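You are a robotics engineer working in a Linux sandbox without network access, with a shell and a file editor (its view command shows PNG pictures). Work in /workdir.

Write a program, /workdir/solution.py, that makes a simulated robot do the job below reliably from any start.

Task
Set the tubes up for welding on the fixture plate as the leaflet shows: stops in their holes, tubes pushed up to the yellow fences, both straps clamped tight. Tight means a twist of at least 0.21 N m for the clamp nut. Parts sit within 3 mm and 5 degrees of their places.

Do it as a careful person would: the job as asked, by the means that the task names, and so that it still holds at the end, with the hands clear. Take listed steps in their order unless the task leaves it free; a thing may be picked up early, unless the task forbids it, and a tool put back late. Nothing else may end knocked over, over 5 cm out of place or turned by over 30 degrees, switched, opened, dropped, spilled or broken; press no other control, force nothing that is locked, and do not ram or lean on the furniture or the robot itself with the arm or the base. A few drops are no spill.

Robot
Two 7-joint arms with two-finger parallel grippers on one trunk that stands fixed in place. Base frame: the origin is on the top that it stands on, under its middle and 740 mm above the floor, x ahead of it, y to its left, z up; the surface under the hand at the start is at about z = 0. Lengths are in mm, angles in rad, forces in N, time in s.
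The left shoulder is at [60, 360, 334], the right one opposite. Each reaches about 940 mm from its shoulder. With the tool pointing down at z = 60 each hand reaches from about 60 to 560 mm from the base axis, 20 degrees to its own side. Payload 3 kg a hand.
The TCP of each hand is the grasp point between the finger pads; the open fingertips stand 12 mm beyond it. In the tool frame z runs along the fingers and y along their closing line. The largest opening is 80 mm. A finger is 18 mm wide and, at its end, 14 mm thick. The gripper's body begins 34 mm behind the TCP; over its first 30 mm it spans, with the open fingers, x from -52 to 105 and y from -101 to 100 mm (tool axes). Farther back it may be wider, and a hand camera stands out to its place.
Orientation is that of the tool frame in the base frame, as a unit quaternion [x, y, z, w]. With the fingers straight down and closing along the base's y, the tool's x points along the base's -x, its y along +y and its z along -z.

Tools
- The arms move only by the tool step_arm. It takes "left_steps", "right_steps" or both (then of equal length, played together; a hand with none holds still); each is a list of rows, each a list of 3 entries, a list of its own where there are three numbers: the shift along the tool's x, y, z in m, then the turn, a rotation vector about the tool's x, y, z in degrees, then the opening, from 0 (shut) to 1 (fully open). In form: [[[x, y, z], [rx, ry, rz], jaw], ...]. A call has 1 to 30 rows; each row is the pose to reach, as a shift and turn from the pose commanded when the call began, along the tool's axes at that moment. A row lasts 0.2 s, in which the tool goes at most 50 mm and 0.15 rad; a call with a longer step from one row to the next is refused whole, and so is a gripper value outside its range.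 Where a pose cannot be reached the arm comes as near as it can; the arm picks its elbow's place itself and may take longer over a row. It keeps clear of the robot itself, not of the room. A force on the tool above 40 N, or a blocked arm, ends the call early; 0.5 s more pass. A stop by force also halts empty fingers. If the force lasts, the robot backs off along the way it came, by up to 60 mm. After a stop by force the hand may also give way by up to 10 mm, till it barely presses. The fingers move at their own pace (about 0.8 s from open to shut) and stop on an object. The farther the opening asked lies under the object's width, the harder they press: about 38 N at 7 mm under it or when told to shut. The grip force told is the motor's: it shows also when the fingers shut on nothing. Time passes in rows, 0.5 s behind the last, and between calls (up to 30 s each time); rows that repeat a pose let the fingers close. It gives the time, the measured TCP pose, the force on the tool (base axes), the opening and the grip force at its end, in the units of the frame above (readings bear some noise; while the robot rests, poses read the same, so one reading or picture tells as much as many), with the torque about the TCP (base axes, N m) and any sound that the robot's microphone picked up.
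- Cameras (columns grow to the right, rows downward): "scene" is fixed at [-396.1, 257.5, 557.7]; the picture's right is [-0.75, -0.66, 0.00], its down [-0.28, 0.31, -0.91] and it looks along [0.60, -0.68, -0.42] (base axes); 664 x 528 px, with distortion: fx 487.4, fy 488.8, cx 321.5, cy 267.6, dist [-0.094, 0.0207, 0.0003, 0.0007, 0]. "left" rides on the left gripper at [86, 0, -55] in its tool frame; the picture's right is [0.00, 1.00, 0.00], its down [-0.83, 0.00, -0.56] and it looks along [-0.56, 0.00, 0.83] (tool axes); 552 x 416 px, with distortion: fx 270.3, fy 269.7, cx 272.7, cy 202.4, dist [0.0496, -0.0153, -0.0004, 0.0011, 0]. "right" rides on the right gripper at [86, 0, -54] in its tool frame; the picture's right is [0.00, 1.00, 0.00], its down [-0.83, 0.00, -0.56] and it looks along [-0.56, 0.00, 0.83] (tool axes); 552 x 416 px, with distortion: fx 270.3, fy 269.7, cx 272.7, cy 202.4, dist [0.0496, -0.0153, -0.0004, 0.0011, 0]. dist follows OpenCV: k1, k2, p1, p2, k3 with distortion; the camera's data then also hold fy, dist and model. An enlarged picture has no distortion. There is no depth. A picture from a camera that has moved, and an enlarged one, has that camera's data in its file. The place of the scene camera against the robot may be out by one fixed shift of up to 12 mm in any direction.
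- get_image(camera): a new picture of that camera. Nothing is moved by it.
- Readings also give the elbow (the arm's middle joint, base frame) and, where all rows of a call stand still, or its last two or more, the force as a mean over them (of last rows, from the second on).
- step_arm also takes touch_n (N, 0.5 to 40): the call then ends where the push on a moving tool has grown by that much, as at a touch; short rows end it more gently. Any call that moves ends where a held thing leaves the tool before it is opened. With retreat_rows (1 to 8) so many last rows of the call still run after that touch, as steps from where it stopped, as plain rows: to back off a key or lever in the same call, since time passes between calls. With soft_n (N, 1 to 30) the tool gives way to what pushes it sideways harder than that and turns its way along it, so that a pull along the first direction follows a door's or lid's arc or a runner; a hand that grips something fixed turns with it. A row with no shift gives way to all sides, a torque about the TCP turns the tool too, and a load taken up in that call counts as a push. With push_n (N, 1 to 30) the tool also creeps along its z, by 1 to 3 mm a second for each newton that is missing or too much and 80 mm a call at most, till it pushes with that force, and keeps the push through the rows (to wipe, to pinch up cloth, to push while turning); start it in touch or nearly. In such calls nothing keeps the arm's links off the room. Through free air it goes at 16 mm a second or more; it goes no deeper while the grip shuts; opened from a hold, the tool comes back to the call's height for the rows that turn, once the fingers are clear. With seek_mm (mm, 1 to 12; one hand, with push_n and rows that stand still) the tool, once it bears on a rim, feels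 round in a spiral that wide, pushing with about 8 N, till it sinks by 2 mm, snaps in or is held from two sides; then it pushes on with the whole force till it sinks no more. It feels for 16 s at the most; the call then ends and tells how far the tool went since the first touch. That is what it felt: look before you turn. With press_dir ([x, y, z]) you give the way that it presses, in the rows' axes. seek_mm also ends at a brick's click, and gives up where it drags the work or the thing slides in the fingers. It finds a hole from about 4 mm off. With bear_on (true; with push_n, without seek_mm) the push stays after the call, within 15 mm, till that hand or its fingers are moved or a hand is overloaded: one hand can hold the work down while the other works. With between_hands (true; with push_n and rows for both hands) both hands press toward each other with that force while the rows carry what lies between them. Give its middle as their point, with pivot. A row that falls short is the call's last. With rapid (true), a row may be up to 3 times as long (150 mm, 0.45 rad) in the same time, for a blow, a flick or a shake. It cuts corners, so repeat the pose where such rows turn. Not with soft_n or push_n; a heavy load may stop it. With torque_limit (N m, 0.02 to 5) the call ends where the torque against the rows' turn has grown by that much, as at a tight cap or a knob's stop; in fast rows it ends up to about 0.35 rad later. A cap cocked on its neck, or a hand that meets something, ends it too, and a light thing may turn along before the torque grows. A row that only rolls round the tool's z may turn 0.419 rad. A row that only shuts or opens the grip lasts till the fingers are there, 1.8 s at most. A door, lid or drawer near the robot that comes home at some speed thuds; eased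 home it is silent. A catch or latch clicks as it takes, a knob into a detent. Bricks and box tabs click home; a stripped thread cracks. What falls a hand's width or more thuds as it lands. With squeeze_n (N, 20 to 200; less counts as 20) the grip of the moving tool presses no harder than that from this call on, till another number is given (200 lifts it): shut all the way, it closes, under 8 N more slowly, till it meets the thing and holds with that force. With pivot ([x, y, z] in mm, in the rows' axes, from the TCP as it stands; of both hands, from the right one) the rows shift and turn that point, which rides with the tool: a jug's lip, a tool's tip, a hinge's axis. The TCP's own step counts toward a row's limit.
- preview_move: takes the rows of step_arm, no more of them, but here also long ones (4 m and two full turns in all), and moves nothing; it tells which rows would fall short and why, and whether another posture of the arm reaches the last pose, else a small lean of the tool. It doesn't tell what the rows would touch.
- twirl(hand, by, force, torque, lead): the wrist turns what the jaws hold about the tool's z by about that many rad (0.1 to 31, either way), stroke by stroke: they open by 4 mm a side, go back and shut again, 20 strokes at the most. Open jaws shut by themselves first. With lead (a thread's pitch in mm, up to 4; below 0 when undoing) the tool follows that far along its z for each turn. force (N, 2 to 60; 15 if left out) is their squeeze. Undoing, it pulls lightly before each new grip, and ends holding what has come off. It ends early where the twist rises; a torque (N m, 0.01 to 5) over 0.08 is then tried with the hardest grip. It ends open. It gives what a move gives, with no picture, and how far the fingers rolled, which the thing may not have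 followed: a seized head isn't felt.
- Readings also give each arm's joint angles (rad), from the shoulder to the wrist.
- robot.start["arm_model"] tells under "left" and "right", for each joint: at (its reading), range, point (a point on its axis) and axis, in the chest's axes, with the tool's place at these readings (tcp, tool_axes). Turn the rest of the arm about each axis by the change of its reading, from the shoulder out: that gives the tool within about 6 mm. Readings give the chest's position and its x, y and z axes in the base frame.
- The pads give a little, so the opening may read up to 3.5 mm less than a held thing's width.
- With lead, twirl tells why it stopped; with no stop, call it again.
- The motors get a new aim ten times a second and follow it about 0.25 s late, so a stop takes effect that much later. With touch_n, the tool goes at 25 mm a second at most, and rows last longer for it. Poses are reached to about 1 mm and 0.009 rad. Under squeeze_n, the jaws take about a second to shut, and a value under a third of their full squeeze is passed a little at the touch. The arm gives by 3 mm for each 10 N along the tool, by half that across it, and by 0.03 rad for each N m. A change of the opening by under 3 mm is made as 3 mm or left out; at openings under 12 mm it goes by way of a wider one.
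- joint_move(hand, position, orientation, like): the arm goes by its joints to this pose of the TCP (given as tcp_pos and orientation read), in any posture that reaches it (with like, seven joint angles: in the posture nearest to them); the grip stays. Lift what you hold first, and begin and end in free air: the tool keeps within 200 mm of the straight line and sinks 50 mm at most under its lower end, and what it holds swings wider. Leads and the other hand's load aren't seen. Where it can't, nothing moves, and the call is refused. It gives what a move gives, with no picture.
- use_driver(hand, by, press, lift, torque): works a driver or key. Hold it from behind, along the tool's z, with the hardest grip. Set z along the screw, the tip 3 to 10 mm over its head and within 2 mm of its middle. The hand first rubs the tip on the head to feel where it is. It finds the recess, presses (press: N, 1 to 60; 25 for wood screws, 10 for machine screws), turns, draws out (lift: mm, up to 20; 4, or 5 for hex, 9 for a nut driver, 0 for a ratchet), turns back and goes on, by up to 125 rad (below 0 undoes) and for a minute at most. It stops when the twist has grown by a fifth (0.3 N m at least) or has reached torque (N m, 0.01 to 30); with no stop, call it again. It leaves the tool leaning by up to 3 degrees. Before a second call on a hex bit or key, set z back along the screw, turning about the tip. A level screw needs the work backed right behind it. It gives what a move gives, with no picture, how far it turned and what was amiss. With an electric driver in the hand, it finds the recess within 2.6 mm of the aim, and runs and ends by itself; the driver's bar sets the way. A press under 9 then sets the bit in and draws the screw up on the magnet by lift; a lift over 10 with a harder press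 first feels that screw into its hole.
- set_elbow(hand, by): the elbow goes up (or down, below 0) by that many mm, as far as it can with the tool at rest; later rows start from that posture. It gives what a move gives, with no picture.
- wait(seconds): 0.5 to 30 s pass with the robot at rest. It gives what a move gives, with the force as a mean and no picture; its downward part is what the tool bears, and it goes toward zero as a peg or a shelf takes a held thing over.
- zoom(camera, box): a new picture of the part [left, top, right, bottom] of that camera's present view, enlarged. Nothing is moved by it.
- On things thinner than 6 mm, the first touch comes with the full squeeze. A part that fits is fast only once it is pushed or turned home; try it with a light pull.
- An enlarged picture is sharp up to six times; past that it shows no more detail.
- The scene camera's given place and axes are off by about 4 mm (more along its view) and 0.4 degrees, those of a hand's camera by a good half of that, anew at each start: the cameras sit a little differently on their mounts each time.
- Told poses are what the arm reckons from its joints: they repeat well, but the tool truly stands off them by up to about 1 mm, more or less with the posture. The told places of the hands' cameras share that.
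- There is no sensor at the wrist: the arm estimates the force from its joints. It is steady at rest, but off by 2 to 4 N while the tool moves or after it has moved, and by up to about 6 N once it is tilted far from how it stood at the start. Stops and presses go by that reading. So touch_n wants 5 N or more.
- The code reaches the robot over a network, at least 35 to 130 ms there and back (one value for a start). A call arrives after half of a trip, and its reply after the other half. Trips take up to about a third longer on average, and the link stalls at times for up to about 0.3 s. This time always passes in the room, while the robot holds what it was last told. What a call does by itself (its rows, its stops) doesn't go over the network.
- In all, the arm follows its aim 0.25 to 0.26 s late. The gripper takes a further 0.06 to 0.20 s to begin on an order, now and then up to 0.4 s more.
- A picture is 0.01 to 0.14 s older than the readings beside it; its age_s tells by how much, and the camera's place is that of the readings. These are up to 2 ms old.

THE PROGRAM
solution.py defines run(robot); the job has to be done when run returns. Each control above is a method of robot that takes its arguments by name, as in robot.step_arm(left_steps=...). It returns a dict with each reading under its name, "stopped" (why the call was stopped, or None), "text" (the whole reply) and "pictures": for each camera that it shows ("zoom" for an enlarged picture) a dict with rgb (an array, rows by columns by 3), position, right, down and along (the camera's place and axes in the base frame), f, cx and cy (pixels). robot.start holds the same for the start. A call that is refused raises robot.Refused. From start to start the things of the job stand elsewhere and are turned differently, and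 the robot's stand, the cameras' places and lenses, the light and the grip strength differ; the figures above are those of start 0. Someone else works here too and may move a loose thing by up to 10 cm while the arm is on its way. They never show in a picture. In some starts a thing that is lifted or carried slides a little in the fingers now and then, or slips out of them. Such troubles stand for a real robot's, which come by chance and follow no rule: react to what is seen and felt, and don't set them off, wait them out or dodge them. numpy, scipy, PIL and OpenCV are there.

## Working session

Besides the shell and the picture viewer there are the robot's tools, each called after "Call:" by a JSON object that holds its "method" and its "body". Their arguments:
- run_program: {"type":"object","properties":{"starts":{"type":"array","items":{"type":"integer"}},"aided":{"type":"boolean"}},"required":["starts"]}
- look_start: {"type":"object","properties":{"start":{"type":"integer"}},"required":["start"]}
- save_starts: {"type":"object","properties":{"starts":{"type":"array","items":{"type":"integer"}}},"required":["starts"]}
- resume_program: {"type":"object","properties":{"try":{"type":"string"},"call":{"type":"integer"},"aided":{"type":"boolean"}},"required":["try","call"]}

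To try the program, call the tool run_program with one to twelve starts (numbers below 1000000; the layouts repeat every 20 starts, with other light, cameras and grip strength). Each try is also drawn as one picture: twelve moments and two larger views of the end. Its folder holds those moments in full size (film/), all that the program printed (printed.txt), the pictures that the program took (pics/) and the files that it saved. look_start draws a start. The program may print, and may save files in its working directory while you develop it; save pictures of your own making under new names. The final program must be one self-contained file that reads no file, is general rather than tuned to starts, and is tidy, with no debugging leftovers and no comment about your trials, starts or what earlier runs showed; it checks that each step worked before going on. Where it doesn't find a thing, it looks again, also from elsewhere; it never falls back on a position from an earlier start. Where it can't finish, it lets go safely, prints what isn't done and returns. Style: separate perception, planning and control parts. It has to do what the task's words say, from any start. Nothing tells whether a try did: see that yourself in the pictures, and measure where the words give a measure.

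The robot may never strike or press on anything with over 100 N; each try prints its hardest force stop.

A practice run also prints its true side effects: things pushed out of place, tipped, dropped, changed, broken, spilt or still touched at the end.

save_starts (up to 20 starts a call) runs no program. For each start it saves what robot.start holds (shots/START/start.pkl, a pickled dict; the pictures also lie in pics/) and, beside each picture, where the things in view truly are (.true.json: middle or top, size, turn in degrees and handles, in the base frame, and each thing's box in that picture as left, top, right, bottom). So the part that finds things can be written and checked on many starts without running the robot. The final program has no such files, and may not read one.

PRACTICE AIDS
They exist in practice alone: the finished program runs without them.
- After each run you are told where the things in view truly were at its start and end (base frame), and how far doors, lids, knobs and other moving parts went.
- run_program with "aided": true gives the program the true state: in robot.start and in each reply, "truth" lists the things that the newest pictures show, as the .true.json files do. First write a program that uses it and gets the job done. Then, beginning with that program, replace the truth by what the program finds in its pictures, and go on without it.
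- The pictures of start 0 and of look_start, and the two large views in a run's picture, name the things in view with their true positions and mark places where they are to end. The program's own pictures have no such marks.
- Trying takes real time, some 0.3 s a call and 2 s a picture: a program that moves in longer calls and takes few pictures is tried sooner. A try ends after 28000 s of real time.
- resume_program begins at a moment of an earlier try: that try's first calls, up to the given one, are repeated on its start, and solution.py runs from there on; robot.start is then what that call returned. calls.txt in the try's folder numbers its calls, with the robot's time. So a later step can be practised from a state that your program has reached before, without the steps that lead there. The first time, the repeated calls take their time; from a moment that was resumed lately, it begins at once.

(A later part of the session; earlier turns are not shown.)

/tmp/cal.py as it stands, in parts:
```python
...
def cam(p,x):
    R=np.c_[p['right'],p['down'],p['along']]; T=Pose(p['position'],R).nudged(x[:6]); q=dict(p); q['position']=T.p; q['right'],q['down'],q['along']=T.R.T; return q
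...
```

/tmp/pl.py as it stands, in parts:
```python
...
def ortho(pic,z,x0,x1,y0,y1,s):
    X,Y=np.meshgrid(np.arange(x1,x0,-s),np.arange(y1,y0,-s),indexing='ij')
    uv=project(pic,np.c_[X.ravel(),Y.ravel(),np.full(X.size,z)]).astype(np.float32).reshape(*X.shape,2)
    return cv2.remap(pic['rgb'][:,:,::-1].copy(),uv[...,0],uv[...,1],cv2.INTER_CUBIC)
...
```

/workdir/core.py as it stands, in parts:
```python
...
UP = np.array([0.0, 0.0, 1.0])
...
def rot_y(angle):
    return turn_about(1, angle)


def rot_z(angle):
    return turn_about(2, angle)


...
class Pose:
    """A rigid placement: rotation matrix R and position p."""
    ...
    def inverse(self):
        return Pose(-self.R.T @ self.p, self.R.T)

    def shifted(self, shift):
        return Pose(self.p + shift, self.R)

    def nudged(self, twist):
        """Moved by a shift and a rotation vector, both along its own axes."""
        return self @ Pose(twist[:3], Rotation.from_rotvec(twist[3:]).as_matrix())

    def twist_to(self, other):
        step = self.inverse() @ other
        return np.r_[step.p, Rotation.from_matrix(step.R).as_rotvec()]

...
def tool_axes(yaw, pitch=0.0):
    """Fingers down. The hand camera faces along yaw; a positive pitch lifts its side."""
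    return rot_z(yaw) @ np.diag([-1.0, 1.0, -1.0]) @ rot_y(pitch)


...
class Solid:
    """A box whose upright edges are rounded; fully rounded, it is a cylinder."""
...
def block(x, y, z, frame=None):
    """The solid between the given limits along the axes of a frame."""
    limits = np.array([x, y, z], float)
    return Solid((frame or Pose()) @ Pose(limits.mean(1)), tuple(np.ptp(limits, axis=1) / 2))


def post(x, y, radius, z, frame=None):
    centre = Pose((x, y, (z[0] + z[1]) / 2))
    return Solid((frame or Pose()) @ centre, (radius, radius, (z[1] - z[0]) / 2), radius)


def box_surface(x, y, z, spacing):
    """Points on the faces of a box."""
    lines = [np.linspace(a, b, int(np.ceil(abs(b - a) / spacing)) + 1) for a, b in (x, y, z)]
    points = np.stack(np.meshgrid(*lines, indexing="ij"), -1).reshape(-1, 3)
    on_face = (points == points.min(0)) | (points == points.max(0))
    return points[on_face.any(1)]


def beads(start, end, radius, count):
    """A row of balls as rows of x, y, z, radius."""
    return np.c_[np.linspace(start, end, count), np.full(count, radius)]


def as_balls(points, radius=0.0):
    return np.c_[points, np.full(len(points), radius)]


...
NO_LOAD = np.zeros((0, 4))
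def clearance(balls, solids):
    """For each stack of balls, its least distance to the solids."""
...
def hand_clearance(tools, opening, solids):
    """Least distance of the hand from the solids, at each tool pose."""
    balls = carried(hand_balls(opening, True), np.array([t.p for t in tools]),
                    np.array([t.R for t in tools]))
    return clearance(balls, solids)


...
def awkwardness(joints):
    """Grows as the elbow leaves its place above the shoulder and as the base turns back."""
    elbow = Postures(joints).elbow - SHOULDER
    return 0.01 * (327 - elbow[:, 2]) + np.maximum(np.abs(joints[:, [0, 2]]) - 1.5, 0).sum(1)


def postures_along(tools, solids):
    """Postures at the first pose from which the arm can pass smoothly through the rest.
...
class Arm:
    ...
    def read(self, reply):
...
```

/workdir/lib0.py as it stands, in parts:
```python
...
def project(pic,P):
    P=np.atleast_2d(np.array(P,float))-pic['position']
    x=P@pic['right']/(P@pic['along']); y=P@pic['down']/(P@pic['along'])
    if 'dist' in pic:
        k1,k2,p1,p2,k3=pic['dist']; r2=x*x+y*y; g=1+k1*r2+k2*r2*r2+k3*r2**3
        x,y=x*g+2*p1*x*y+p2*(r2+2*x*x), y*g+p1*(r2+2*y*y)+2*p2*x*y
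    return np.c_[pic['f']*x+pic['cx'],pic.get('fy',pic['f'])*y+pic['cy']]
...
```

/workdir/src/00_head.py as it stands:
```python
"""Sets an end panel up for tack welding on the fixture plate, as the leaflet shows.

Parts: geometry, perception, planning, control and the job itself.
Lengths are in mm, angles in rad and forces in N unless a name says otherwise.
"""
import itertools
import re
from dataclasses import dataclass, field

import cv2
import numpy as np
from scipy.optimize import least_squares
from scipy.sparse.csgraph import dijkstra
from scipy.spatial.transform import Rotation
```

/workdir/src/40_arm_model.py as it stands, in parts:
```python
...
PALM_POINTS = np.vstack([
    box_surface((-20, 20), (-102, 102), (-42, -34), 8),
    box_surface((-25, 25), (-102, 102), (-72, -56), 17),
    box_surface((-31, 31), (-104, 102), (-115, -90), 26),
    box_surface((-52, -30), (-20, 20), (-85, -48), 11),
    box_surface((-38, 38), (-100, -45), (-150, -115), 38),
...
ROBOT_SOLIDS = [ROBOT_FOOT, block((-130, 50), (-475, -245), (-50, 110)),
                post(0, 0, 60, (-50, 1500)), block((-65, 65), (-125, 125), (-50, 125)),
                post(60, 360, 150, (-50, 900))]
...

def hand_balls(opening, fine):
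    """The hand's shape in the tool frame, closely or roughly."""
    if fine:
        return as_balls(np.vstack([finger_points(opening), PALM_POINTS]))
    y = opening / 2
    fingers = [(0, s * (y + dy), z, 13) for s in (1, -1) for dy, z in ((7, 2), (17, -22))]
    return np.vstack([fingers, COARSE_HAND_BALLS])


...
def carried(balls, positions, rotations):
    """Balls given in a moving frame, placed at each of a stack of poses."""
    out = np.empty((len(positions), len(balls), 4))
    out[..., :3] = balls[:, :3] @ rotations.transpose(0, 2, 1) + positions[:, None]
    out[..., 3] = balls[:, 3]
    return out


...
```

```bash
cd /workdir
cat >> /tmp/cal.py <<'E'
r=least_squares(res,np.r_[np.zeros(6),O,0],args=(al,),x_scale=[1,1,1,.01,.01,.01,1,1,1,.01]); X=r.x
print('-----')
for n,p,pts in obs:
    if len(pts)<5: continue
    # per-view pose from holes
    def rv(d):
        q=cam(p,X[:6]+d); return np.r_[(project(q,np.array([t[0] for t in pts]))-np.array([t[1] for t in pts])).ravel()]
    q=cam(p,X[:6]); T=Pose(X[6:9],rot_z(X[9])).inverse()@Pose(q['position'],np.c_[q['right'],q['down'],q['along']])
    def mk(d):
        U=T.nudged(d); q=dict(p); q['position']=U.p; q['right'],q['down'],q['along']=U.R.T; return q
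    d=least_squares(lambda d:np.r_[(project(mk(d),np.array([t[0] for t in pts]))-np.array([t[1] for t in pts])).ravel(),d[:3]*0.3,d[3:]*100],np.zeros(6)).x
    q=mk(d); im=p['rgb'].astype(np.float32); yel=(im[...,0]+im[...,1])/2-im[...,2]
    def prof(img,P0,dirn,along,span=5):
        t=np.arange(-span,span,0.05); P=np.array(P0)+t[None,:,None]*np.array(dirn)+np.linspace(-10,10,21)[:,None,None]*np.array(along)
        uv=project(q,P.reshape(-1,3)).reshape(21,-1,2).astype(np.float32)
        if uv.min()<2 or uv[...,0].max()>550 or uv[...,1].max()>283: return np.nan
        s=cv2.remap(img,uv[...,0],uv[...,1],cv2.INTER_LINEAR).mean(0); g=np.abs(np.gradient(cv2.GaussianBlur(s[None],(0,0),5)[0])); return float(np.array(P0)@np.abs(dirn)+t[g[10:-10].argmax()+10])
    print(n,np.round(q['position']),'far in bot/top %.1f %.1f out top %.1f | left in bot/top %.1f %.1f out %.1f | near edge %.1f right edge %.1f'%(
      prof(yel,(38,-200,0),(1,0,0),(0,1,0)),prof(yel,(38,-200,20),(1,0,0),(0,1,0)),prof(yel,(58,-200,20),(1,0,0),(0,1,0)),
      prof(yel,(-100,38,0),(0,1,0),(1,0,0)),prof(yel,(-100,38,20),(0,1,0),(1,0,0)),prof(yel,(-100,58,20),(0,1,0),(1,0,0)),prof(yel,(-178,-100,0),(1,0,0),(0,1,0)),prof(yel,(20,-279,0),(0,1,0),(1,0,0))))
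E
python3 /tmp/cal.py | sed -n '/-----/,$p'; ls runs/004_start1
```

```text
-----
c00 [ -76. -134.  308.] far in bot/top nan nan out top nan | left in bot/top 38.4 37.7 out 57.9 | near edge -178.3 right edge -278.0
c02 [ -34. -135.  308.] far in bot/top nan nan out top nan | left in bot/top 38.6 37.7 out 57.9 | near edge -177.9 right edge nan
c03 [-74. -94. 308.] far in bot/top nan nan out top nan | left in bot/top 38.6 37.8 out 57.7 | near edge -178.0 right edge nan
c04 [-165. -134.  227.] far in bot/top 38.9 37.2 out top nan | left in bot/top 38.4 38.0 out 58.0 | near edge -178.1 right edge -278.2
c05 [-139. -205.  142.] far in bot/top nan nan out top nan | left in bot/top nan nan out nan | near edge nan right edge -278.1
c06 [ -53. -290.  143.] far in bot/top 38.4 37.8 out top 57.3 | left in bot/top nan nan out nan | near edge nan right edge -278.1
c07 [ -53. -118.  142.] far in bot/top 38.4 37.5 out top 57.5 | left in bot/top nan nan out nan | near edge nan right edge -278.0
c10 [  33. -104.  143.] far in bot/top nan nan out top nan | left in bot/top 38.6 37.9 out nan | near edge nan right edge nan
c11 [-139.  -54.  143.] far in bot/top nan nan out top nan | left in bot/top 38.4 38.1 out 57.7 | near edge nan right edge nan
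c12 [-52.  32. 144.] far in bot/top nan nan out top nan | left in bot/top nan nan out nan | near edge -178.1 right edge nan
c13 [-108.  -54.  175.] far in bot/top nan nan out top nan | left in bot/top 38.3 37.9 out 57.7 | near edge -178.0 right edge nan
c15 [-155. -136.  149.] far in bot/top nan nan out top nan | left in bot/top nan nan out nan | near edge -178.1 right edge nan
c16 [  15. -220.  143.] far in bot/top 38.0 34.8 out top 57.5 | left in bot/top nan nan out nan | near edge nan right edge nan
a0.pkl
a0.png
a1.pkl
a1.png
a2.pkl
a2.png
a3.pkl
a3.png
a4.pkl
a4.png
a5.pkl
a5.png
calls.txt
film
film.png
pics
printed.txt
solution.py
z0.pkl
z0.png
z1.pkl
z1.png
z2.pkl
z2.png
z3.pkl
z3.png
z4.pkl
z4.png
z5.pkl
z5.png
z6.pkl
z6.png
```

```bash
cd /workdir; cat > /tmp/lf.py <<'E'
import sys,glob; sys.path.insert(0,'/tmp'); sys.path.insert(0,'/workdir')
from pl import *
from core import *
ims=[]
for s,v in ((14,3),(14,5),(14,2),(13,4)):
    th=pickle.load(open(f'data/{s}/things.pkl','rb')); p=pickle.load(open(f'data/{s}/s{v}.pkl','rb')); im=p['rgb'][:,:,::-1].copy(); im=cv2.resize(im,None,fx=1.5,fy=1.5)
    for t in th:
        if 'leaflet' in t['name']:
            F=Pose(np.array(t['centre'])*[1,1,0],rot_z(np.radians(t['yaw']+90)))
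            for x0,x1,col in ((-96.5,40,(0,255,0)),):
                P=F([(x0,-210,0),(x0,210,0),(x1,210,265),(x1,-210,265)])
                for a,b in zip(P,np.roll(P,1,0)):
                    uv=project(p,np.linspace(a,b,60))*1.5+0.25
                    for u in uv:
                        if abs(u).max()<2000: cv2.circle(im,(int(u[0]),int(u[1])),1,col,-1)
    ims.append(im)
cv2.imwrite('v/t.png',np.vstack([np.hstack(ims[:2]),np.hstack(ims[2:])]))
E
python3 /tmp/lf.py
```

```text
(no output)
```

View /workdir/v/t.png

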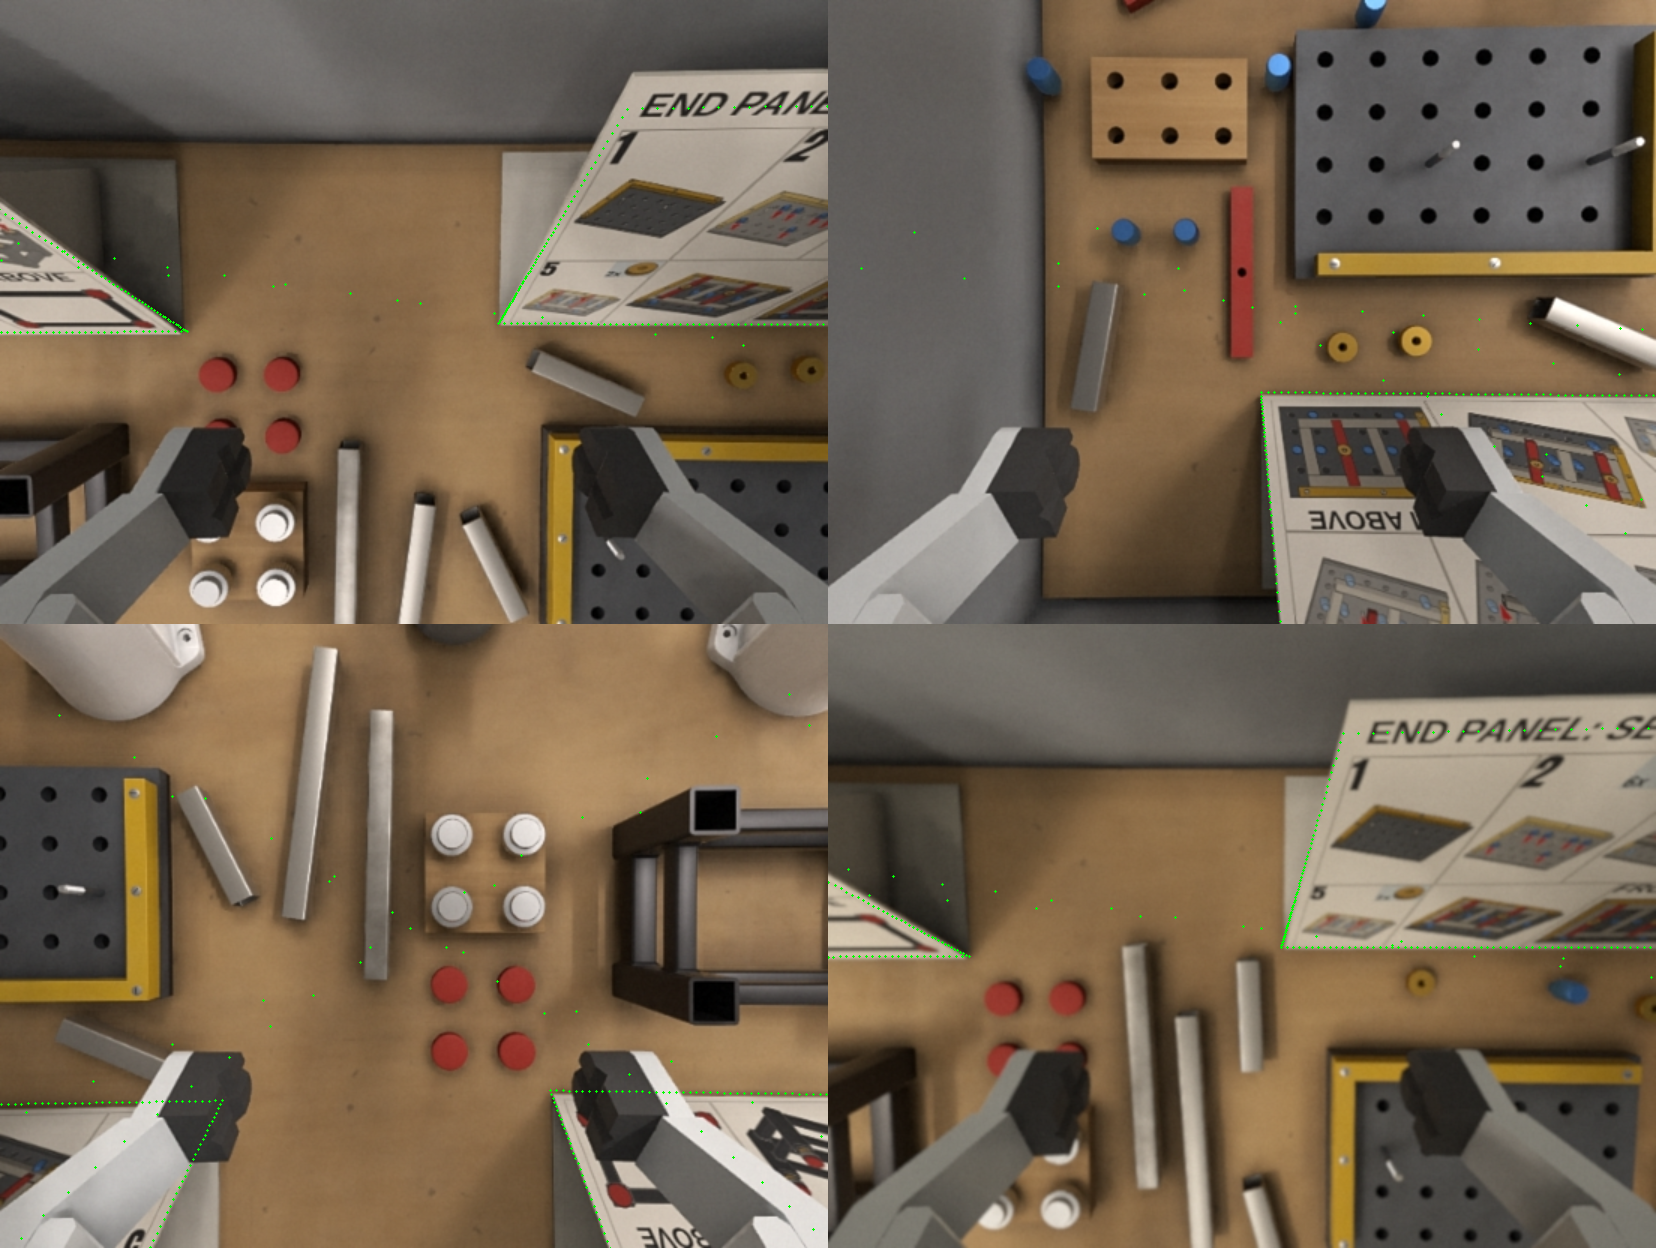

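```bash
cd /workdir
cat > src/20_things.py <<'E'


# ======================================================================================
# The things of the job, and the set-up that the leaflet shows
# ======================================================================================

@dataclass(frozen=True)
class Kind:
    """A sort of part. Its frame is in the middle of its body, x along a bar, z up."""
    name: str
    size: tuple
    colour: str
    count: int
    is_round: bool = False

    @property
    def width(self):
        return self.size[1]

    @property
    def half(self):
        return np.array(self.size) / 2

    @property
    def turns(self):
        """Turns about its z that leave it looking the same."""
        return [Pose(R=r) for r in rot_z(np.arange(0, 6.28, np.pi / (12 if self.is_round else 1)))]


STOP = Kind("stop", (24, 24, 24), "blue", 6, is_round=True)
LONG_TUBE = Kind("long tube", (275, 25, 25), "steel", 2)
SHORT_TUBE = Kind("short tube", (124, 25, 25), "steel", 3)
STRAP = Kind("strap", (170, 22, 12), "red", 2)
NUT = Kind("nut", (30, 30, 12), "brass", 2, is_round=True)
KINDS = (STOP, LONG_TUBE, SHORT_TUBE, STRAP, NUT)
PIN_RADIUS, PIN_LENGTH = 8.0, 10.0

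# The plate's frame is on its top, in the hole next to the corner of the fences.
PLATE_HEIGHT = 20.0
HOLE_PITCH = 50.0
FENCE = 38.0
STUDS = [(-50.0, 0.0), (-50.0, -150.0)]
STUD_HEIGHT = 48.0
HOLES = np.array([(x, y, 0.0) for x in -HOLE_PITCH * np.arange(4)
                  for y in -HOLE_PITCH * np.arange(6) if (x, y) not in STUDS])
ACROSS = rot_z(np.pi / 2)
STOP_SEATS = [Pose((x, y, 12)) for x, y in
              ((-150, 0), (-150, -200), (-50, -50), (-50, -100), (-50, -200), (-50, -250))]
FAR_TUBE_SEAT = Pose((25.5, -99.5, 12.5), ACROSS)
NEAR_TUBE_SEAT = Pose((-123.5, -99.5, 12.5), ACROSS)
SHORT_TUBE_SEATS = [Pose((-49, y, 12.5)) for y in (25.5, -75, -225)]
STRAP_SEATS = [Pose((x, y, 31)) for x, y in STUDS]
NUT_SEATS = [Pose((x, y, 43)) for x, y in STUDS]

LEAFLET_WIDTH, LEAFLET_LENGTH, LEAFLET_DEPTH, LEAFLET_LEAN = 420.0, 306.0, 193.0, np.radians(30)
BLOCK_HALF, BLOCK_HEIGHT = (48.0, 75.0), 18.0


@dataclass(eq=False)
class Part:
    kind: Kind
    pose: Pose
    seat: Pose = None        # its place on the fixture, once it is there

    def __str__(self):
        return f"the {self.kind.name} at ({self.pose.p[0]:.0f}, {self.pose.p[1]:.0f})"

    @property
    def solids(self):
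        half = self.kind.half
        body = Solid(self.pose, tuple(half), half[0] if self.kind.is_round else 0.0)
        if self.kind is not STOP:
            return [body]
        return [body, post(0, 0, PIN_RADIUS, (-half[2] - PIN_LENGTH, -half[2]), self.pose)]

    @property
    def balls(self):
        """Its shape as balls, for checks against solids."""
        x, y, z = self.kind.half
        if self.kind.is_round:
            local = beads((0, 0, 0), (0, 0, -z if self.kind is STOP else 0), x + 1, 2)
        else:
            local = as_balls(box_surface((-x, x), (-y, y), (-z, z), 13))
        return np.c_[self.pose(local[:, :3]), local[:, 3]]


def resting_height(kind):
    """Of a part's middle above what it stands on."""
    return kind.half[2] + (PIN_LENGTH if kind is STOP else 0)


def lying_axes(heading):
    """A stop on its side, its top end toward the heading."""
    return rot_z(heading) @ rot_y(np.pi / 2)


def fixture_solids(plate):
    outer = FENCE + 20
    return ([block((-178, 60), (-278, 60), (-PLATE_HEIGHT, 0), plate),
             block((FENCE, outer), (-260, outer), (0, 20), plate),
             block((-159, outer), (FENCE, outer), (0, 20), plate)]
            + [post(x, y, 4, (0, STUD_HEIGHT), plate) for x, y in STUDS]
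            + [post(x, y, 6, (20, 21.5), plate) for x, y in
               ((48, 48), (48, -100), (48, -250), (-50, 48), (-150, 48))])


def leaflet_solids(foot):
    """The leaning sheet and its stand; foot is the middle of its lower edge, x into it."""
    across = (-LEAFLET_WIDTH / 2, LEAFLET_WIDTH / 2)
    return [block((0, 130), across, (0, LEAFLET_LENGTH), foot @ Pose(R=rot_y(LEAFLET_LEAN))),
            block((0, LEAFLET_DEPTH), across, (0, 4), foot)]


def block_solid(middle):
    return block((-BLOCK_HALF[0], BLOCK_HALF[0]), (-BLOCK_HALF[1], BLOCK_HALF[1]),
                 (0, BLOCK_HEIGHT), middle)


TABLE = block((-2000, 2000), (-2000, 2000), (-100, 0))


@dataclass
class Scene:
    """What is known of the bench."""
    plate: Pose = None
    furniture: list = field(default_factory=list)
    clutter: list = field(default_factory=list)
    parts: list = field(default_factory=list)
    bench: tuple = None      # least and greatest x and y of the bench top

    def solids(self, without=None):
        return ([TABLE] + self.furniture + self.clutter
                + [s for part in self.parts if part is not without for s in part.solids])

    def loose(self, kind):
        return [part for part in self.parts if part.kind is kind and part.seat is None]

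    def seated(self, seat):
        return next((part for part in self.parts if part.seat is seat), None)
E
cat > src/50_handling.py <<'E'


# ======================================================================================
# Planning: grips, and the hand's ways to them
# ======================================================================================

PAD_MIDDLE = 3.0         # beyond the TCP
LEAST_ROOM = 1.2
EASY_ROOM = 6.0
STEEPEST = np.cos(np.radians(67))
PLAYS = (16.0, 10.0, 6.0)                        # by which the jaws may be wider than a part
EXITS = ((55, 0), (32, 30), (40, 0), (9, 48))    # first up, then back along the fingers


@dataclass
class Grip:
    tool: Pose               # in the part's frame
    cost: float


@dataclass
class Station:
    """A working pose of the tool, and the straight way to it from a hovering pose."""
    way: list
    opening: float
    postures: np.ndarray     # at the hovering pose
    costs: np.ndarray        # of each posture
    label: object = None

    @property
    def cost(self):
        return self.costs.min()

    @property
    def tool(self):
        return self.way[-1]

    def moved(self, motion):
        return [motion @ pose for pose in self.way]


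@dataclass
class Transfer:
    part: Part
    grip: Grip
    pick: Station
    place: Station

    @property
    def cost(self):
        return self.grip.cost + self.pick.cost + self.place.cost


def pad_pose(point, yaw, pitch):
    """The tool pose that has the middle of the pads at the point."""
    return Pose(point, tool_axes(yaw, pitch)) @ Pose((0, 0, -PAD_MIDDLE))


def lowest_tip(pitch):
    """How far the fingertips reach below the middle of the pads."""
    return 9 * (np.cos(pitch) + abs(np.sin(pitch)))


@lru_cache(None)
def grips_of(kind):
    """The ways to hold a part, the best first."""
    grips, top = [], kind.half[2]
    if kind is STOP:
        for degrees in (0, 15, -15, 28, -25, -32, 40, -38, 48, 53, 58, 62, 90, 70, 110, 135):
            for rise, cost in ((3, 0), (7, 0.8), (10, 2)) if degrees < 65 else ((0, 0),):
                lean = abs(degrees if degrees < 65 else degrees - 90)
                grips.append(Grip(pad_pose((0, 0, rise), 0, np.radians(degrees)), cost + lean / 25))
    elif kind is NUT:
        grips = [Grip(pad_pose((0, 0, 9 + gap - top), 0, 0), gap / 2 - 1) for gap in (2, 4)]
    else:
        depths = ((10, 0),) if kind is STRAP else ((17, 0), (12, 0.8), (8, 2))
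        offsets = (0, 12, 24, 36) if kind is not LONG_TUBE else (0, 12, 24, 40)
        for (depth, cost), offset, degrees in itertools.product(
                depths, sorted({*offsets, *(-s for s in offsets)}), (0, 15, -15, 30)):
            pitch = np.radians(degrees)
            point = (offset, 0, top - depth + lowest_tip(pitch))
            grips.append(Grip(pad_pose(point, 0, pitch),
                              cost + (offset / 20) ** 2 + abs(degrees) / 12))
    part = Part(kind, Pose()).solids
    palm = as_balls(PALM_POINTS)
    return sorted((g for g in grips if clearance(carried(palm, g.tool.p[None], g.tool.R[None]),
                                                 part)[0] > 5), key=lambda g: g.cost)


def between(poses, spacing):
    """Poses along the straight lines through the given ones."""
    out = [poses[0]]
    for a, b in zip(poses, poses[1:]):
        twist = a.twist_to(b)
        count = int(np.linalg.norm(twist[:3]) / spacing) + 1
        out += [a.nudged(twist * (k + 1) / count) for k in range(count)]
    return out


def load_clearance(tools, load, solids):
    return clearance(carried(load, np.array([t.p for t in tools]),
                             np.array([t.R for t in tools])), solids)


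def ways_to(tool, opening, solids, load, rise=0.0):
    """Free ways from a hovering pose to the tool pose; what is held comes down the last bit."""
    for up, back in EXITS:
        above = tool.shifted(max(up, rise) * UP)
        way = [above @ Pose((0, 0, -back)), above, tool] if back else [above, tool]
        path = between(way, 7)
        room = hand_clearance(path, opening, solids)
        if room[0] < 10 or room.min() < LEAST_ROOM:
            continue
        if hand_clearance(path, opening, ROBOT_SOLIDS).min() < 0:
            continue
        if len(load):
            room = load_clearance(between(way[:-1], 7), load, solids + ROBOT_SOLIDS[1:])
            if room[0] < 4 or room.min() < 2:
                continue
        yield way


def posture_costs(joints, room):
    return 0.6 * awkwardness(joints) + 2.0 * (1 - np.minimum(room, 30) / 30) ** 2


class Planner:
    """Finds grips and ways for the jobs of the hand among the things of a scene."""

    def __init__(self, scene):
        self.scene = scene
        self.failed = []         # tool poses that did not work out

    def doubt(self, tool):
        return sum(4.0 for other in self.failed if np.linalg.norm(other.p - tool.p) < 12
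                   and np.trace(other.R.T @ tool.R) > 2.9)

    def station(self, options, width, solids, load=NO_LOAD, rise=0.0, worst=np.inf):
        """The best of the options (tool pose, cost, label) for jaws round a part that wide."""
        options = [o for o in options if -o[0].R[2, 2] > STEEPEST and abs(o[0].R[2, 1]) < 0.2]
        if options:
            outside = hand_clearance([o[0] for o in options], width + PLAYS[-1], ROBOT_SOLIDS)
            options = [o for o, room in zip(options, outside) if room >= 0]
        ranked = []
        for narrowness, play in enumerate(PLAYS):
            if not options:
                break
            tools = [o[0] for o in options]
            room = hand_clearance(tools, width + play, solids)
            beside = hand_clearance([t.shifted(4.5 * UP) for t in tools], width + play, solids)
            for (tool, cost, label), a, b in zip(options, room, beside):
                if a >= LEAST_ROOM:
                    cost += 0.4 * narrowness + 0.6 * max(EASY_ROOM - b, 0) + self.doubt(tool)
                    ranked.append((cost, tool, width + play, label))
            options = [o for o, b in zip(options, beside) if b < EASY_ROOM]
        best, tried = None, set()
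        for cost, tool, opening, label in sorted(ranked, key=lambda r: r[0]):
            if cost >= (min(best.cost - 0.3, worst) if best else worst):
                break
            if id(tool) in tried or not len(postures_along([tool], solids)[0]):
                tried.add(id(tool))
                continue
            for detour, way in enumerate(ways_to(tool, opening, solids, load, rise)):
                tried.add(id(tool))
                joints, room = postures_along(between(way, 30), solids + ROBOT_SOLIDS)
                if len(joints):
                    costs = cost + 0.2 * detour + posture_costs(joints, room)
                    if best is None or costs.min() < best.cost:
                        best = Station(way, opening, joints, costs, label)
                    break
        return best if best and best.cost < worst else None

    def picking(self, part, grip, worst=np.inf):
        load = Part(part.kind, grip.inverse()).balls
        options = [(part.pose @ turn @ grip, 0.0, None) for turn in part.kind.turns]
        return self.station(options, part.kind.width, self.scene.solids(part), load, worst=worst)

    def placing(self, part, grip, targets, worst=np.inf):
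        """Targets are pairs of a pose for the part and its cost; the label is the pose taken."""
        load = Part(part.kind, grip.inverse()).balls
        options = [(target @ turn @ grip, cost, target @ turn)
                   for target, cost in targets for turn in part.kind.turns]
        return self.station(options, part.kind.width, self.scene.solids(part), load, 30.0, worst)

    def transfer(self, parts, targets):
        """The best way to bring one of the parts to one of the targets in a single grip."""
        best = None
        for grip in grips_of(parts[0].kind) if parts else ():
            worst = best.cost - 0.3 - grip.cost if best else np.inf
            if worst <= 0:
                break
            picks = [(part, self.picking(part, grip.tool, worst)) for part in parts]
            picks = [(part, pick) for part, pick in picks if pick]
            if picks:
                part, pick = min(picks, key=lambda pair: pair[1].cost)
                place = self.placing(part, grip.tool, targets, worst - pick.cost)
                if place:
                    best = Transfer(part, grip, pick, place)
        return best
E
sed -i 's/^from dataclasses import dataclass, field/from dataclasses import dataclass, field\nfrom functools import lru_cache/' src/00_head.py
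python3 - <<'E'
import re
p='/workdir/src/40_arm_model.py'; s=open(p).read()
s=s.replace('def hand_balls(opening, fine):','@lru_cache(64)\ndef hand_balls(opening, fine):')
open(p,'w').write(s)
E
cat > exp/truth.py <<'E'
KIND_OF={'round stop':STOP,'long tube':LONG_TUBE,'short tube':SHORT_TUBE,'clamp strap':STRAP,'clamp nut':NUT}
def true_part(t):
    k=KIND_OF[t['name']]; c=np.array(t['centre'],float); a=np.radians(t['yaw'])
    if k is STOP:
        if t['tilt']>45:
            R=lying_axes(a+t.get('turn',np.pi/2)); return Part(k,Pose(c+5*R[:,2],R))
        return Part(k,Pose(c+[0,0,5]))
    if k is STRAP: a+=np.pi/2
    if c[2]<15: c[2]=k.half[2]
    return Part(k,Pose(c,rot_z(a)))
def true_scene(things):
    sb=[t for t in things if t['name']=='stop block'][0]['centre']
    plate=Pose((sb[0]+105,sb[1]+400,20)); wall=sb[1]-135; back=sb[0]+490
    sc=Scene(plate)
    sc.furniture=fixture_solids(plate)+[block_solid(Pose((sb[0],sb[1],0))),block((-500,1500),(wall-500,wall),(0,2000)),block((back,1500),(-2000,2000),(0,2000))]
    for t in things:
        c=np.array(t['centre'],float)*[1,1,0]
        if 'leaflet' in t['name']: sc.furniture+=leaflet_solids(Pose(c,rot_z(np.radians(t['yaw']+90)))@Pose((-96.5,0,0)))
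        elif t['name'] in KIND_OF: sc.parts.append(true_part(t))
        elif t['name']!='stop block':
            s=np.array(t['size'])/2; sc.clutter.append(block((-s[0],s[0]),(-s[1],s[1]),(0,t['foot_top_z'][1]),Pose(c,rot_z(np.radians(t['yaw'])))))
    sc.bench=((-50,back),(wall,600))
    return sc
E
./build.sh; cat build.sh; python3 - <<'E'
import sys; sys.path.insert(0,'/tmp'); sys.path.insert(0,'/workdir')
from pl import *
ims=[]
for s in (1,10,15,18,19):
    th=pickle.load(open(f'data/{s}/things.pkl','rb')); t=[t for t in th if t['tilt']>45][0]; print(s,t['centre'],t['yaw'])
    p=pickle.load(open(f'data/{s}/s0.pkl','rb')); x,y,_=t['centre']; ims.append(ortho(p,12,x-40,x+40,y-40,y+40,0.4)[:200,:200])
cv2.imwrite('v/t.png',np.hstack(ims))
E
```

```text
#!/bin/bash
# usage: build.sh [extra files appended]
cd /workdir; cat src/*.py "$@" > solution.py; cat src/*.py > core.py; python3 -m py_compile solution.py
1 [340.0, -574.0, 12.0] 2.0
10 [150.0, -511.0, 12.0] 90.0
15 [469.0, -430.0, 12.0] -98.0
18 [345.0, -581.0, 12.0] -1.0
19 [143.0, -435.0, 12.0] 93.0
```

View /workdir/v/t.png

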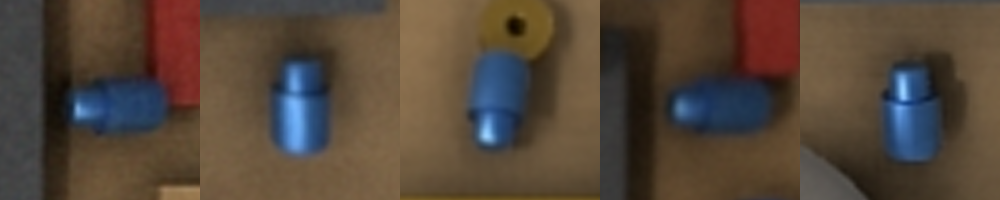

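```bash
cd /workdir; sed -i "s/t.get('turn',np.pi\/2)/(-np.pi\/2 if abs(t['yaw'])<45 else np.pi\/2)/" exp/truth.py; cat > /tmp/feas.py <<'E'
import sys,pickle,time; sys.path.insert(0,'/workdir')
from core import *
exec(open('/workdir/exp/truth.py').read())
np.set_printoptions(precision=2,suppress=True,linewidth=170)
def desc(t):
    g=t.grip.tool; pitch=np.degrees(np.arctan2(-g.R[0,2],-g.R[2,2]))
    f=lambda s:'%s%.1f/%d'%('F' if abs(s.postures[s.costs.argmin()][4])>1.7 else 'n',s.cost,s.opening-t.part.kind.width)
    return '[(%d,%d) p%d x%d z%d %s %s]'%(*t.part.pose.p[:2],round(pitch),g(np.array([0,0,3.]))[0],g.p[2],f(t.pick),f(t.place))
for s in map(int,sys.argv[1:]):
    sc=true_scene(pickle.load(open(f'/workdir/data/{s}/things.pkl','rb'))); P=Planner(sc); t0=time.time(); out=[]
    steps=[(STOP,x,[(x,0)]) for x in STOP_SEATS]
    steps+=[(LONG_TUBE,FAR_TUBE_SEAT,[(FAR_TUBE_SEAT.shifted((-dx,-8,0)),0) for dx in (21,)])]
    steps+=[(LONG_TUBE,NEAR_TUBE_SEAT,[(NEAR_TUBE_SEAT.shifted((dx,-dy,0)),dy/60) for dx in (20,30,40) for dy in (8,50,80,110)])]
    steps+=[(SHORT_TUBE,x,[(x.shifted((0,-1 if i==0 else 0,dz)),dz/2) for dz in ((0,) if i else (5,9))]) for i,x in enumerate(SHORT_TUBE_SEATS)]
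    steps+=[(STRAP,x,[(x,0)]) for x in STRAP_SEATS]+[(NUT,x,[(x,0)]) for x in NUT_SEATS]
    for kind,seat,tg in steps:
        t=P.transfer(sc.loose(kind),[(sc.plate@a,c) for a,c in tg])
        if t: 
            part=t.part
            if t.cost>4 or kind is LONG_TUBE and np.linalg.norm((t.place.label.p-(sc.plate@seat).p))>45: out.append(kind.name[:5]+desc(t)+(str(t.place.label.p-(sc.plate@seat).p) if kind is LONG_TUBE else ''))
        else:
            part=sc.loose(kind)[0]; can=[int(any(P.picking(p,g.tool) for g in grips_of(kind))) for p in sc.loose(kind)]
            out.append('FAIL %s %s pickable %s seat %s'%(kind.name,[tuple(p.pose.p[:2].astype(int).tolist()) for p in sc.loose(kind)],can,seat.p[:2]))
        part.pose=sc.plate@seat; part.seat=seat
    print(s,'%.0fs'%(time.time()-t0),'\n    '.join(out),flush=True)
E
export OMP_NUM_THREADS=1 OPENBLAS_NUM_THREADS=1; (timeout 550 python3 /tmp/feas.py 0 1 2 3 4 5 6 7 8 9 > /tmp/f1.txt 2>&1 &  timeout 550 python3 /tmp/feas.py 18 19 10 11 12 13 14 15 16 17 > /tmp/f2.txt 2>&1; wait); cat /tmp/f1.txt /tmp/f2.txt
```

```text
0 16s short[(404,-257) p0 x-24 z16 n0.1/16 F2.6/16]
    short[(191,-261) p0 x-24 z7 F1.3/6 F1.4/16]
    FAIL short tube [(515, -806)] pickable [0] seat [ -49. -225.]
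1 18s FAIL stop [(340, -578)] pickable [1] seat [ -50. -250.]
    long [(525,-3) p0 x0 z7 n0.6/16 F1.5/10][ 20. -50.   0.]
    short[(371,-148) p0 x-24 z16 n0.1/16 F2.7/16]
    short[(398,-722) p-15 x-36 z9 n0.3/16 n0.1/16]
2 24s FAIL stop [(131, -444)] pickable [0] seat [ -50. -250.]
    long [(398,6) p0 x0 z7 n0.3/16 F1.5/10][ 20. -50.   0.]
    short[(381,-138) p0 x-24 z16 n0.1/16 F2.7/16]
    short[(474,-362) p0 x-24 z12 n0.6/10 F1.6/16]
    FAIL strap [(414, -768)] pickable [0] seat [ -50. -150.]
3 34s FAIL stop [(169, -373), (81, -465)] pickable [0, 0] seat [ -50. -200.]
    FAIL stop [(81, -465)] pickable [0] seat [ -50. -250.]
    short[(158,-92) p0 x-24 z16 F0.3/16 n2.7/16]
    short[(493,-260) p-15 x-36 z9 n0.8/16 n0.0/16]
    FAIL short tube [(370, -725)] pickable [0] seat [ -49. -225.]
4 54s short[(297,-352) p0 x-24 z16 F0.2/16 F2.6/16]
    FAIL short tube [(484, -421)] pickable [0] seat [ -49. -225.]
    FAIL strap [(266, -755)] pickable [0] seat [ -50. -150.]
5 22s long [(383,13) p0 x0 z7 n0.3/16 F1.5/10][ 20. -50.   0.]
    short[(475,-175) p0 x-24 z16 n0.2/16 F2.7/16]
    FAIL short tube [(485, -751)] pickable [0] seat [ -49. -225.]
6 38s stop[(221,-881) p-32 x0 z9 n2.9/16 n0.1/16]
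    short[(343,-259) p0 x-24 z16 F0.3/16 F2.6/16]
    short[(477,-391) p0 x-24 z7 n1.3/6 n1.4/16]
    FAIL strap [(438, -824)] pickable [0] seat [ -50. -150.]
7 20s short[(207,-166) p0 x-24 z16 F0.1/16 F2.6/16]
    FAIL short tube [(405, -820)] pickable [0] seat [ -49. -225.]
8 23s short[(203,-201) p0 x-24 z16 F0.2/16 F2.6/16]
    short[(476,-257) p0 x-36 z7 n1.4/16 F0.1/16]
    FAIL short tube [(517, -815)] pickable [0] seat [ -49. -225.]
9 24s short[(68,-589) p0 x-24 z16 F0.1/16 F2.6/16]
18 55s FAIL stop [(411, -512), (344, -585), (90, -656), (400, -557), (369, -656), (296, -595)] pickable [1, 0, 1, 1, 1, 1] seat [-150.    0.]
    FAIL stop [(344, -585)] pickable [0] seat [ -50. -250.]
    long [(374,4) p0 x-12 z7 n0.3/16 F3.1/6][  30. -110.    0.]
    short[(237,-153) p0 x-24 z16 F0.3/16 F2.7/16]
    short[(423,-328) p0 x-36 z16 n1.1/6 F0.1/16]
    FAIL short tube [(352, -716)] pickable [0] seat [ -49. -225.]
    FAIL strap [(430, -761)] pickable [0] seat [ -50. -150.]
19 25s FAIL stop [(138, -435)] pickable [0] seat [ -50. -250.]
    short[(446,-225) p0 x-24 z16 n0.1/16 F2.6/16]
    short[(293,-270) p-15 x-36 z14 n0.9/6 n0.0/16]
    FAIL short tube [(394, -848)] pickable [0] seat [ -49. -225.]
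10 44s FAIL stop [(145, -511)] pickable [0] seat [ -50. -250.]
    long [(429,5) p0 x0 z7 n0.4/16 F1.5/10][ 20. -50.   0.]
    short[(287,-143) p0 x-24 z16 n0.3/16 F2.7/16]
    FAIL short tube [(472, -710)] pickable [0] seat [ -49. -225.]
11 26s short[(455,-244) p0 x-24 z16 n0.1/16 F2.6/16]
    FAIL short tube [(428, -836)] pickable [0] seat [ -49. -225.]
12 21s long [(368,-2) p0 x0 z7 n0.3/16 F1.5/10][ 20. -50.   0.]
    short[(435,-135) p0 x-24 z16 n0.2/16 F2.7/16]
    FAIL short tube [(392, -700)] pickable [0] seat [ -49. -225.]
13 28s short[(210,-234) p0 x-24 z16 F0.1/16 F2.6/16]
    FAIL short tube [(459, -813)] pickable [0] seat [ -49. -225.]
14 25s FAIL stop [(233, -883)] pickable [0] seat [ -50. -250.]
    short[(479,-347) p0 x-24 z16 n0.2/16 F2.6/16]
    FAIL short tube [(490, -837)] pickable [0] seat [ -49. -225.]
15 25s FAIL stop [(473, -430)] pickable [1] seat [ -50. -250.]
    long [(336,3) p0 x0 z7 n0.3/16 F1.5/10][ 20. -50.   0.]
    short[(153,-152) p0 x-24 z16 F0.2/16 F2.7/16]
    FAIL short tube [(494, -232), (392, -731)] pickable [0, 0] seat [-49. -75.]
    FAIL short tube [(392, -731)] pickable [0] seat [ -49. -225.]
16 29s short[(466,-88) p0 x-24 z16 n0.3/16 n2.7/16]
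    FAIL short tube [(115, -78), (453, -613)] pickable [0, 0] seat [-49. -75.]
    FAIL short tube [(453, -613)] pickable [0] seat [ -49. -225.]
17 24s short[(323,-248) p0 x-24 z16 F0.2/16 F2.6/16]
    short[(476,-416) p0 x-36 z12 n2.4/6 F0.1/16]
    FAIL short tube [(424, -806)] pickable [0] seat [ -49. -225.]
```

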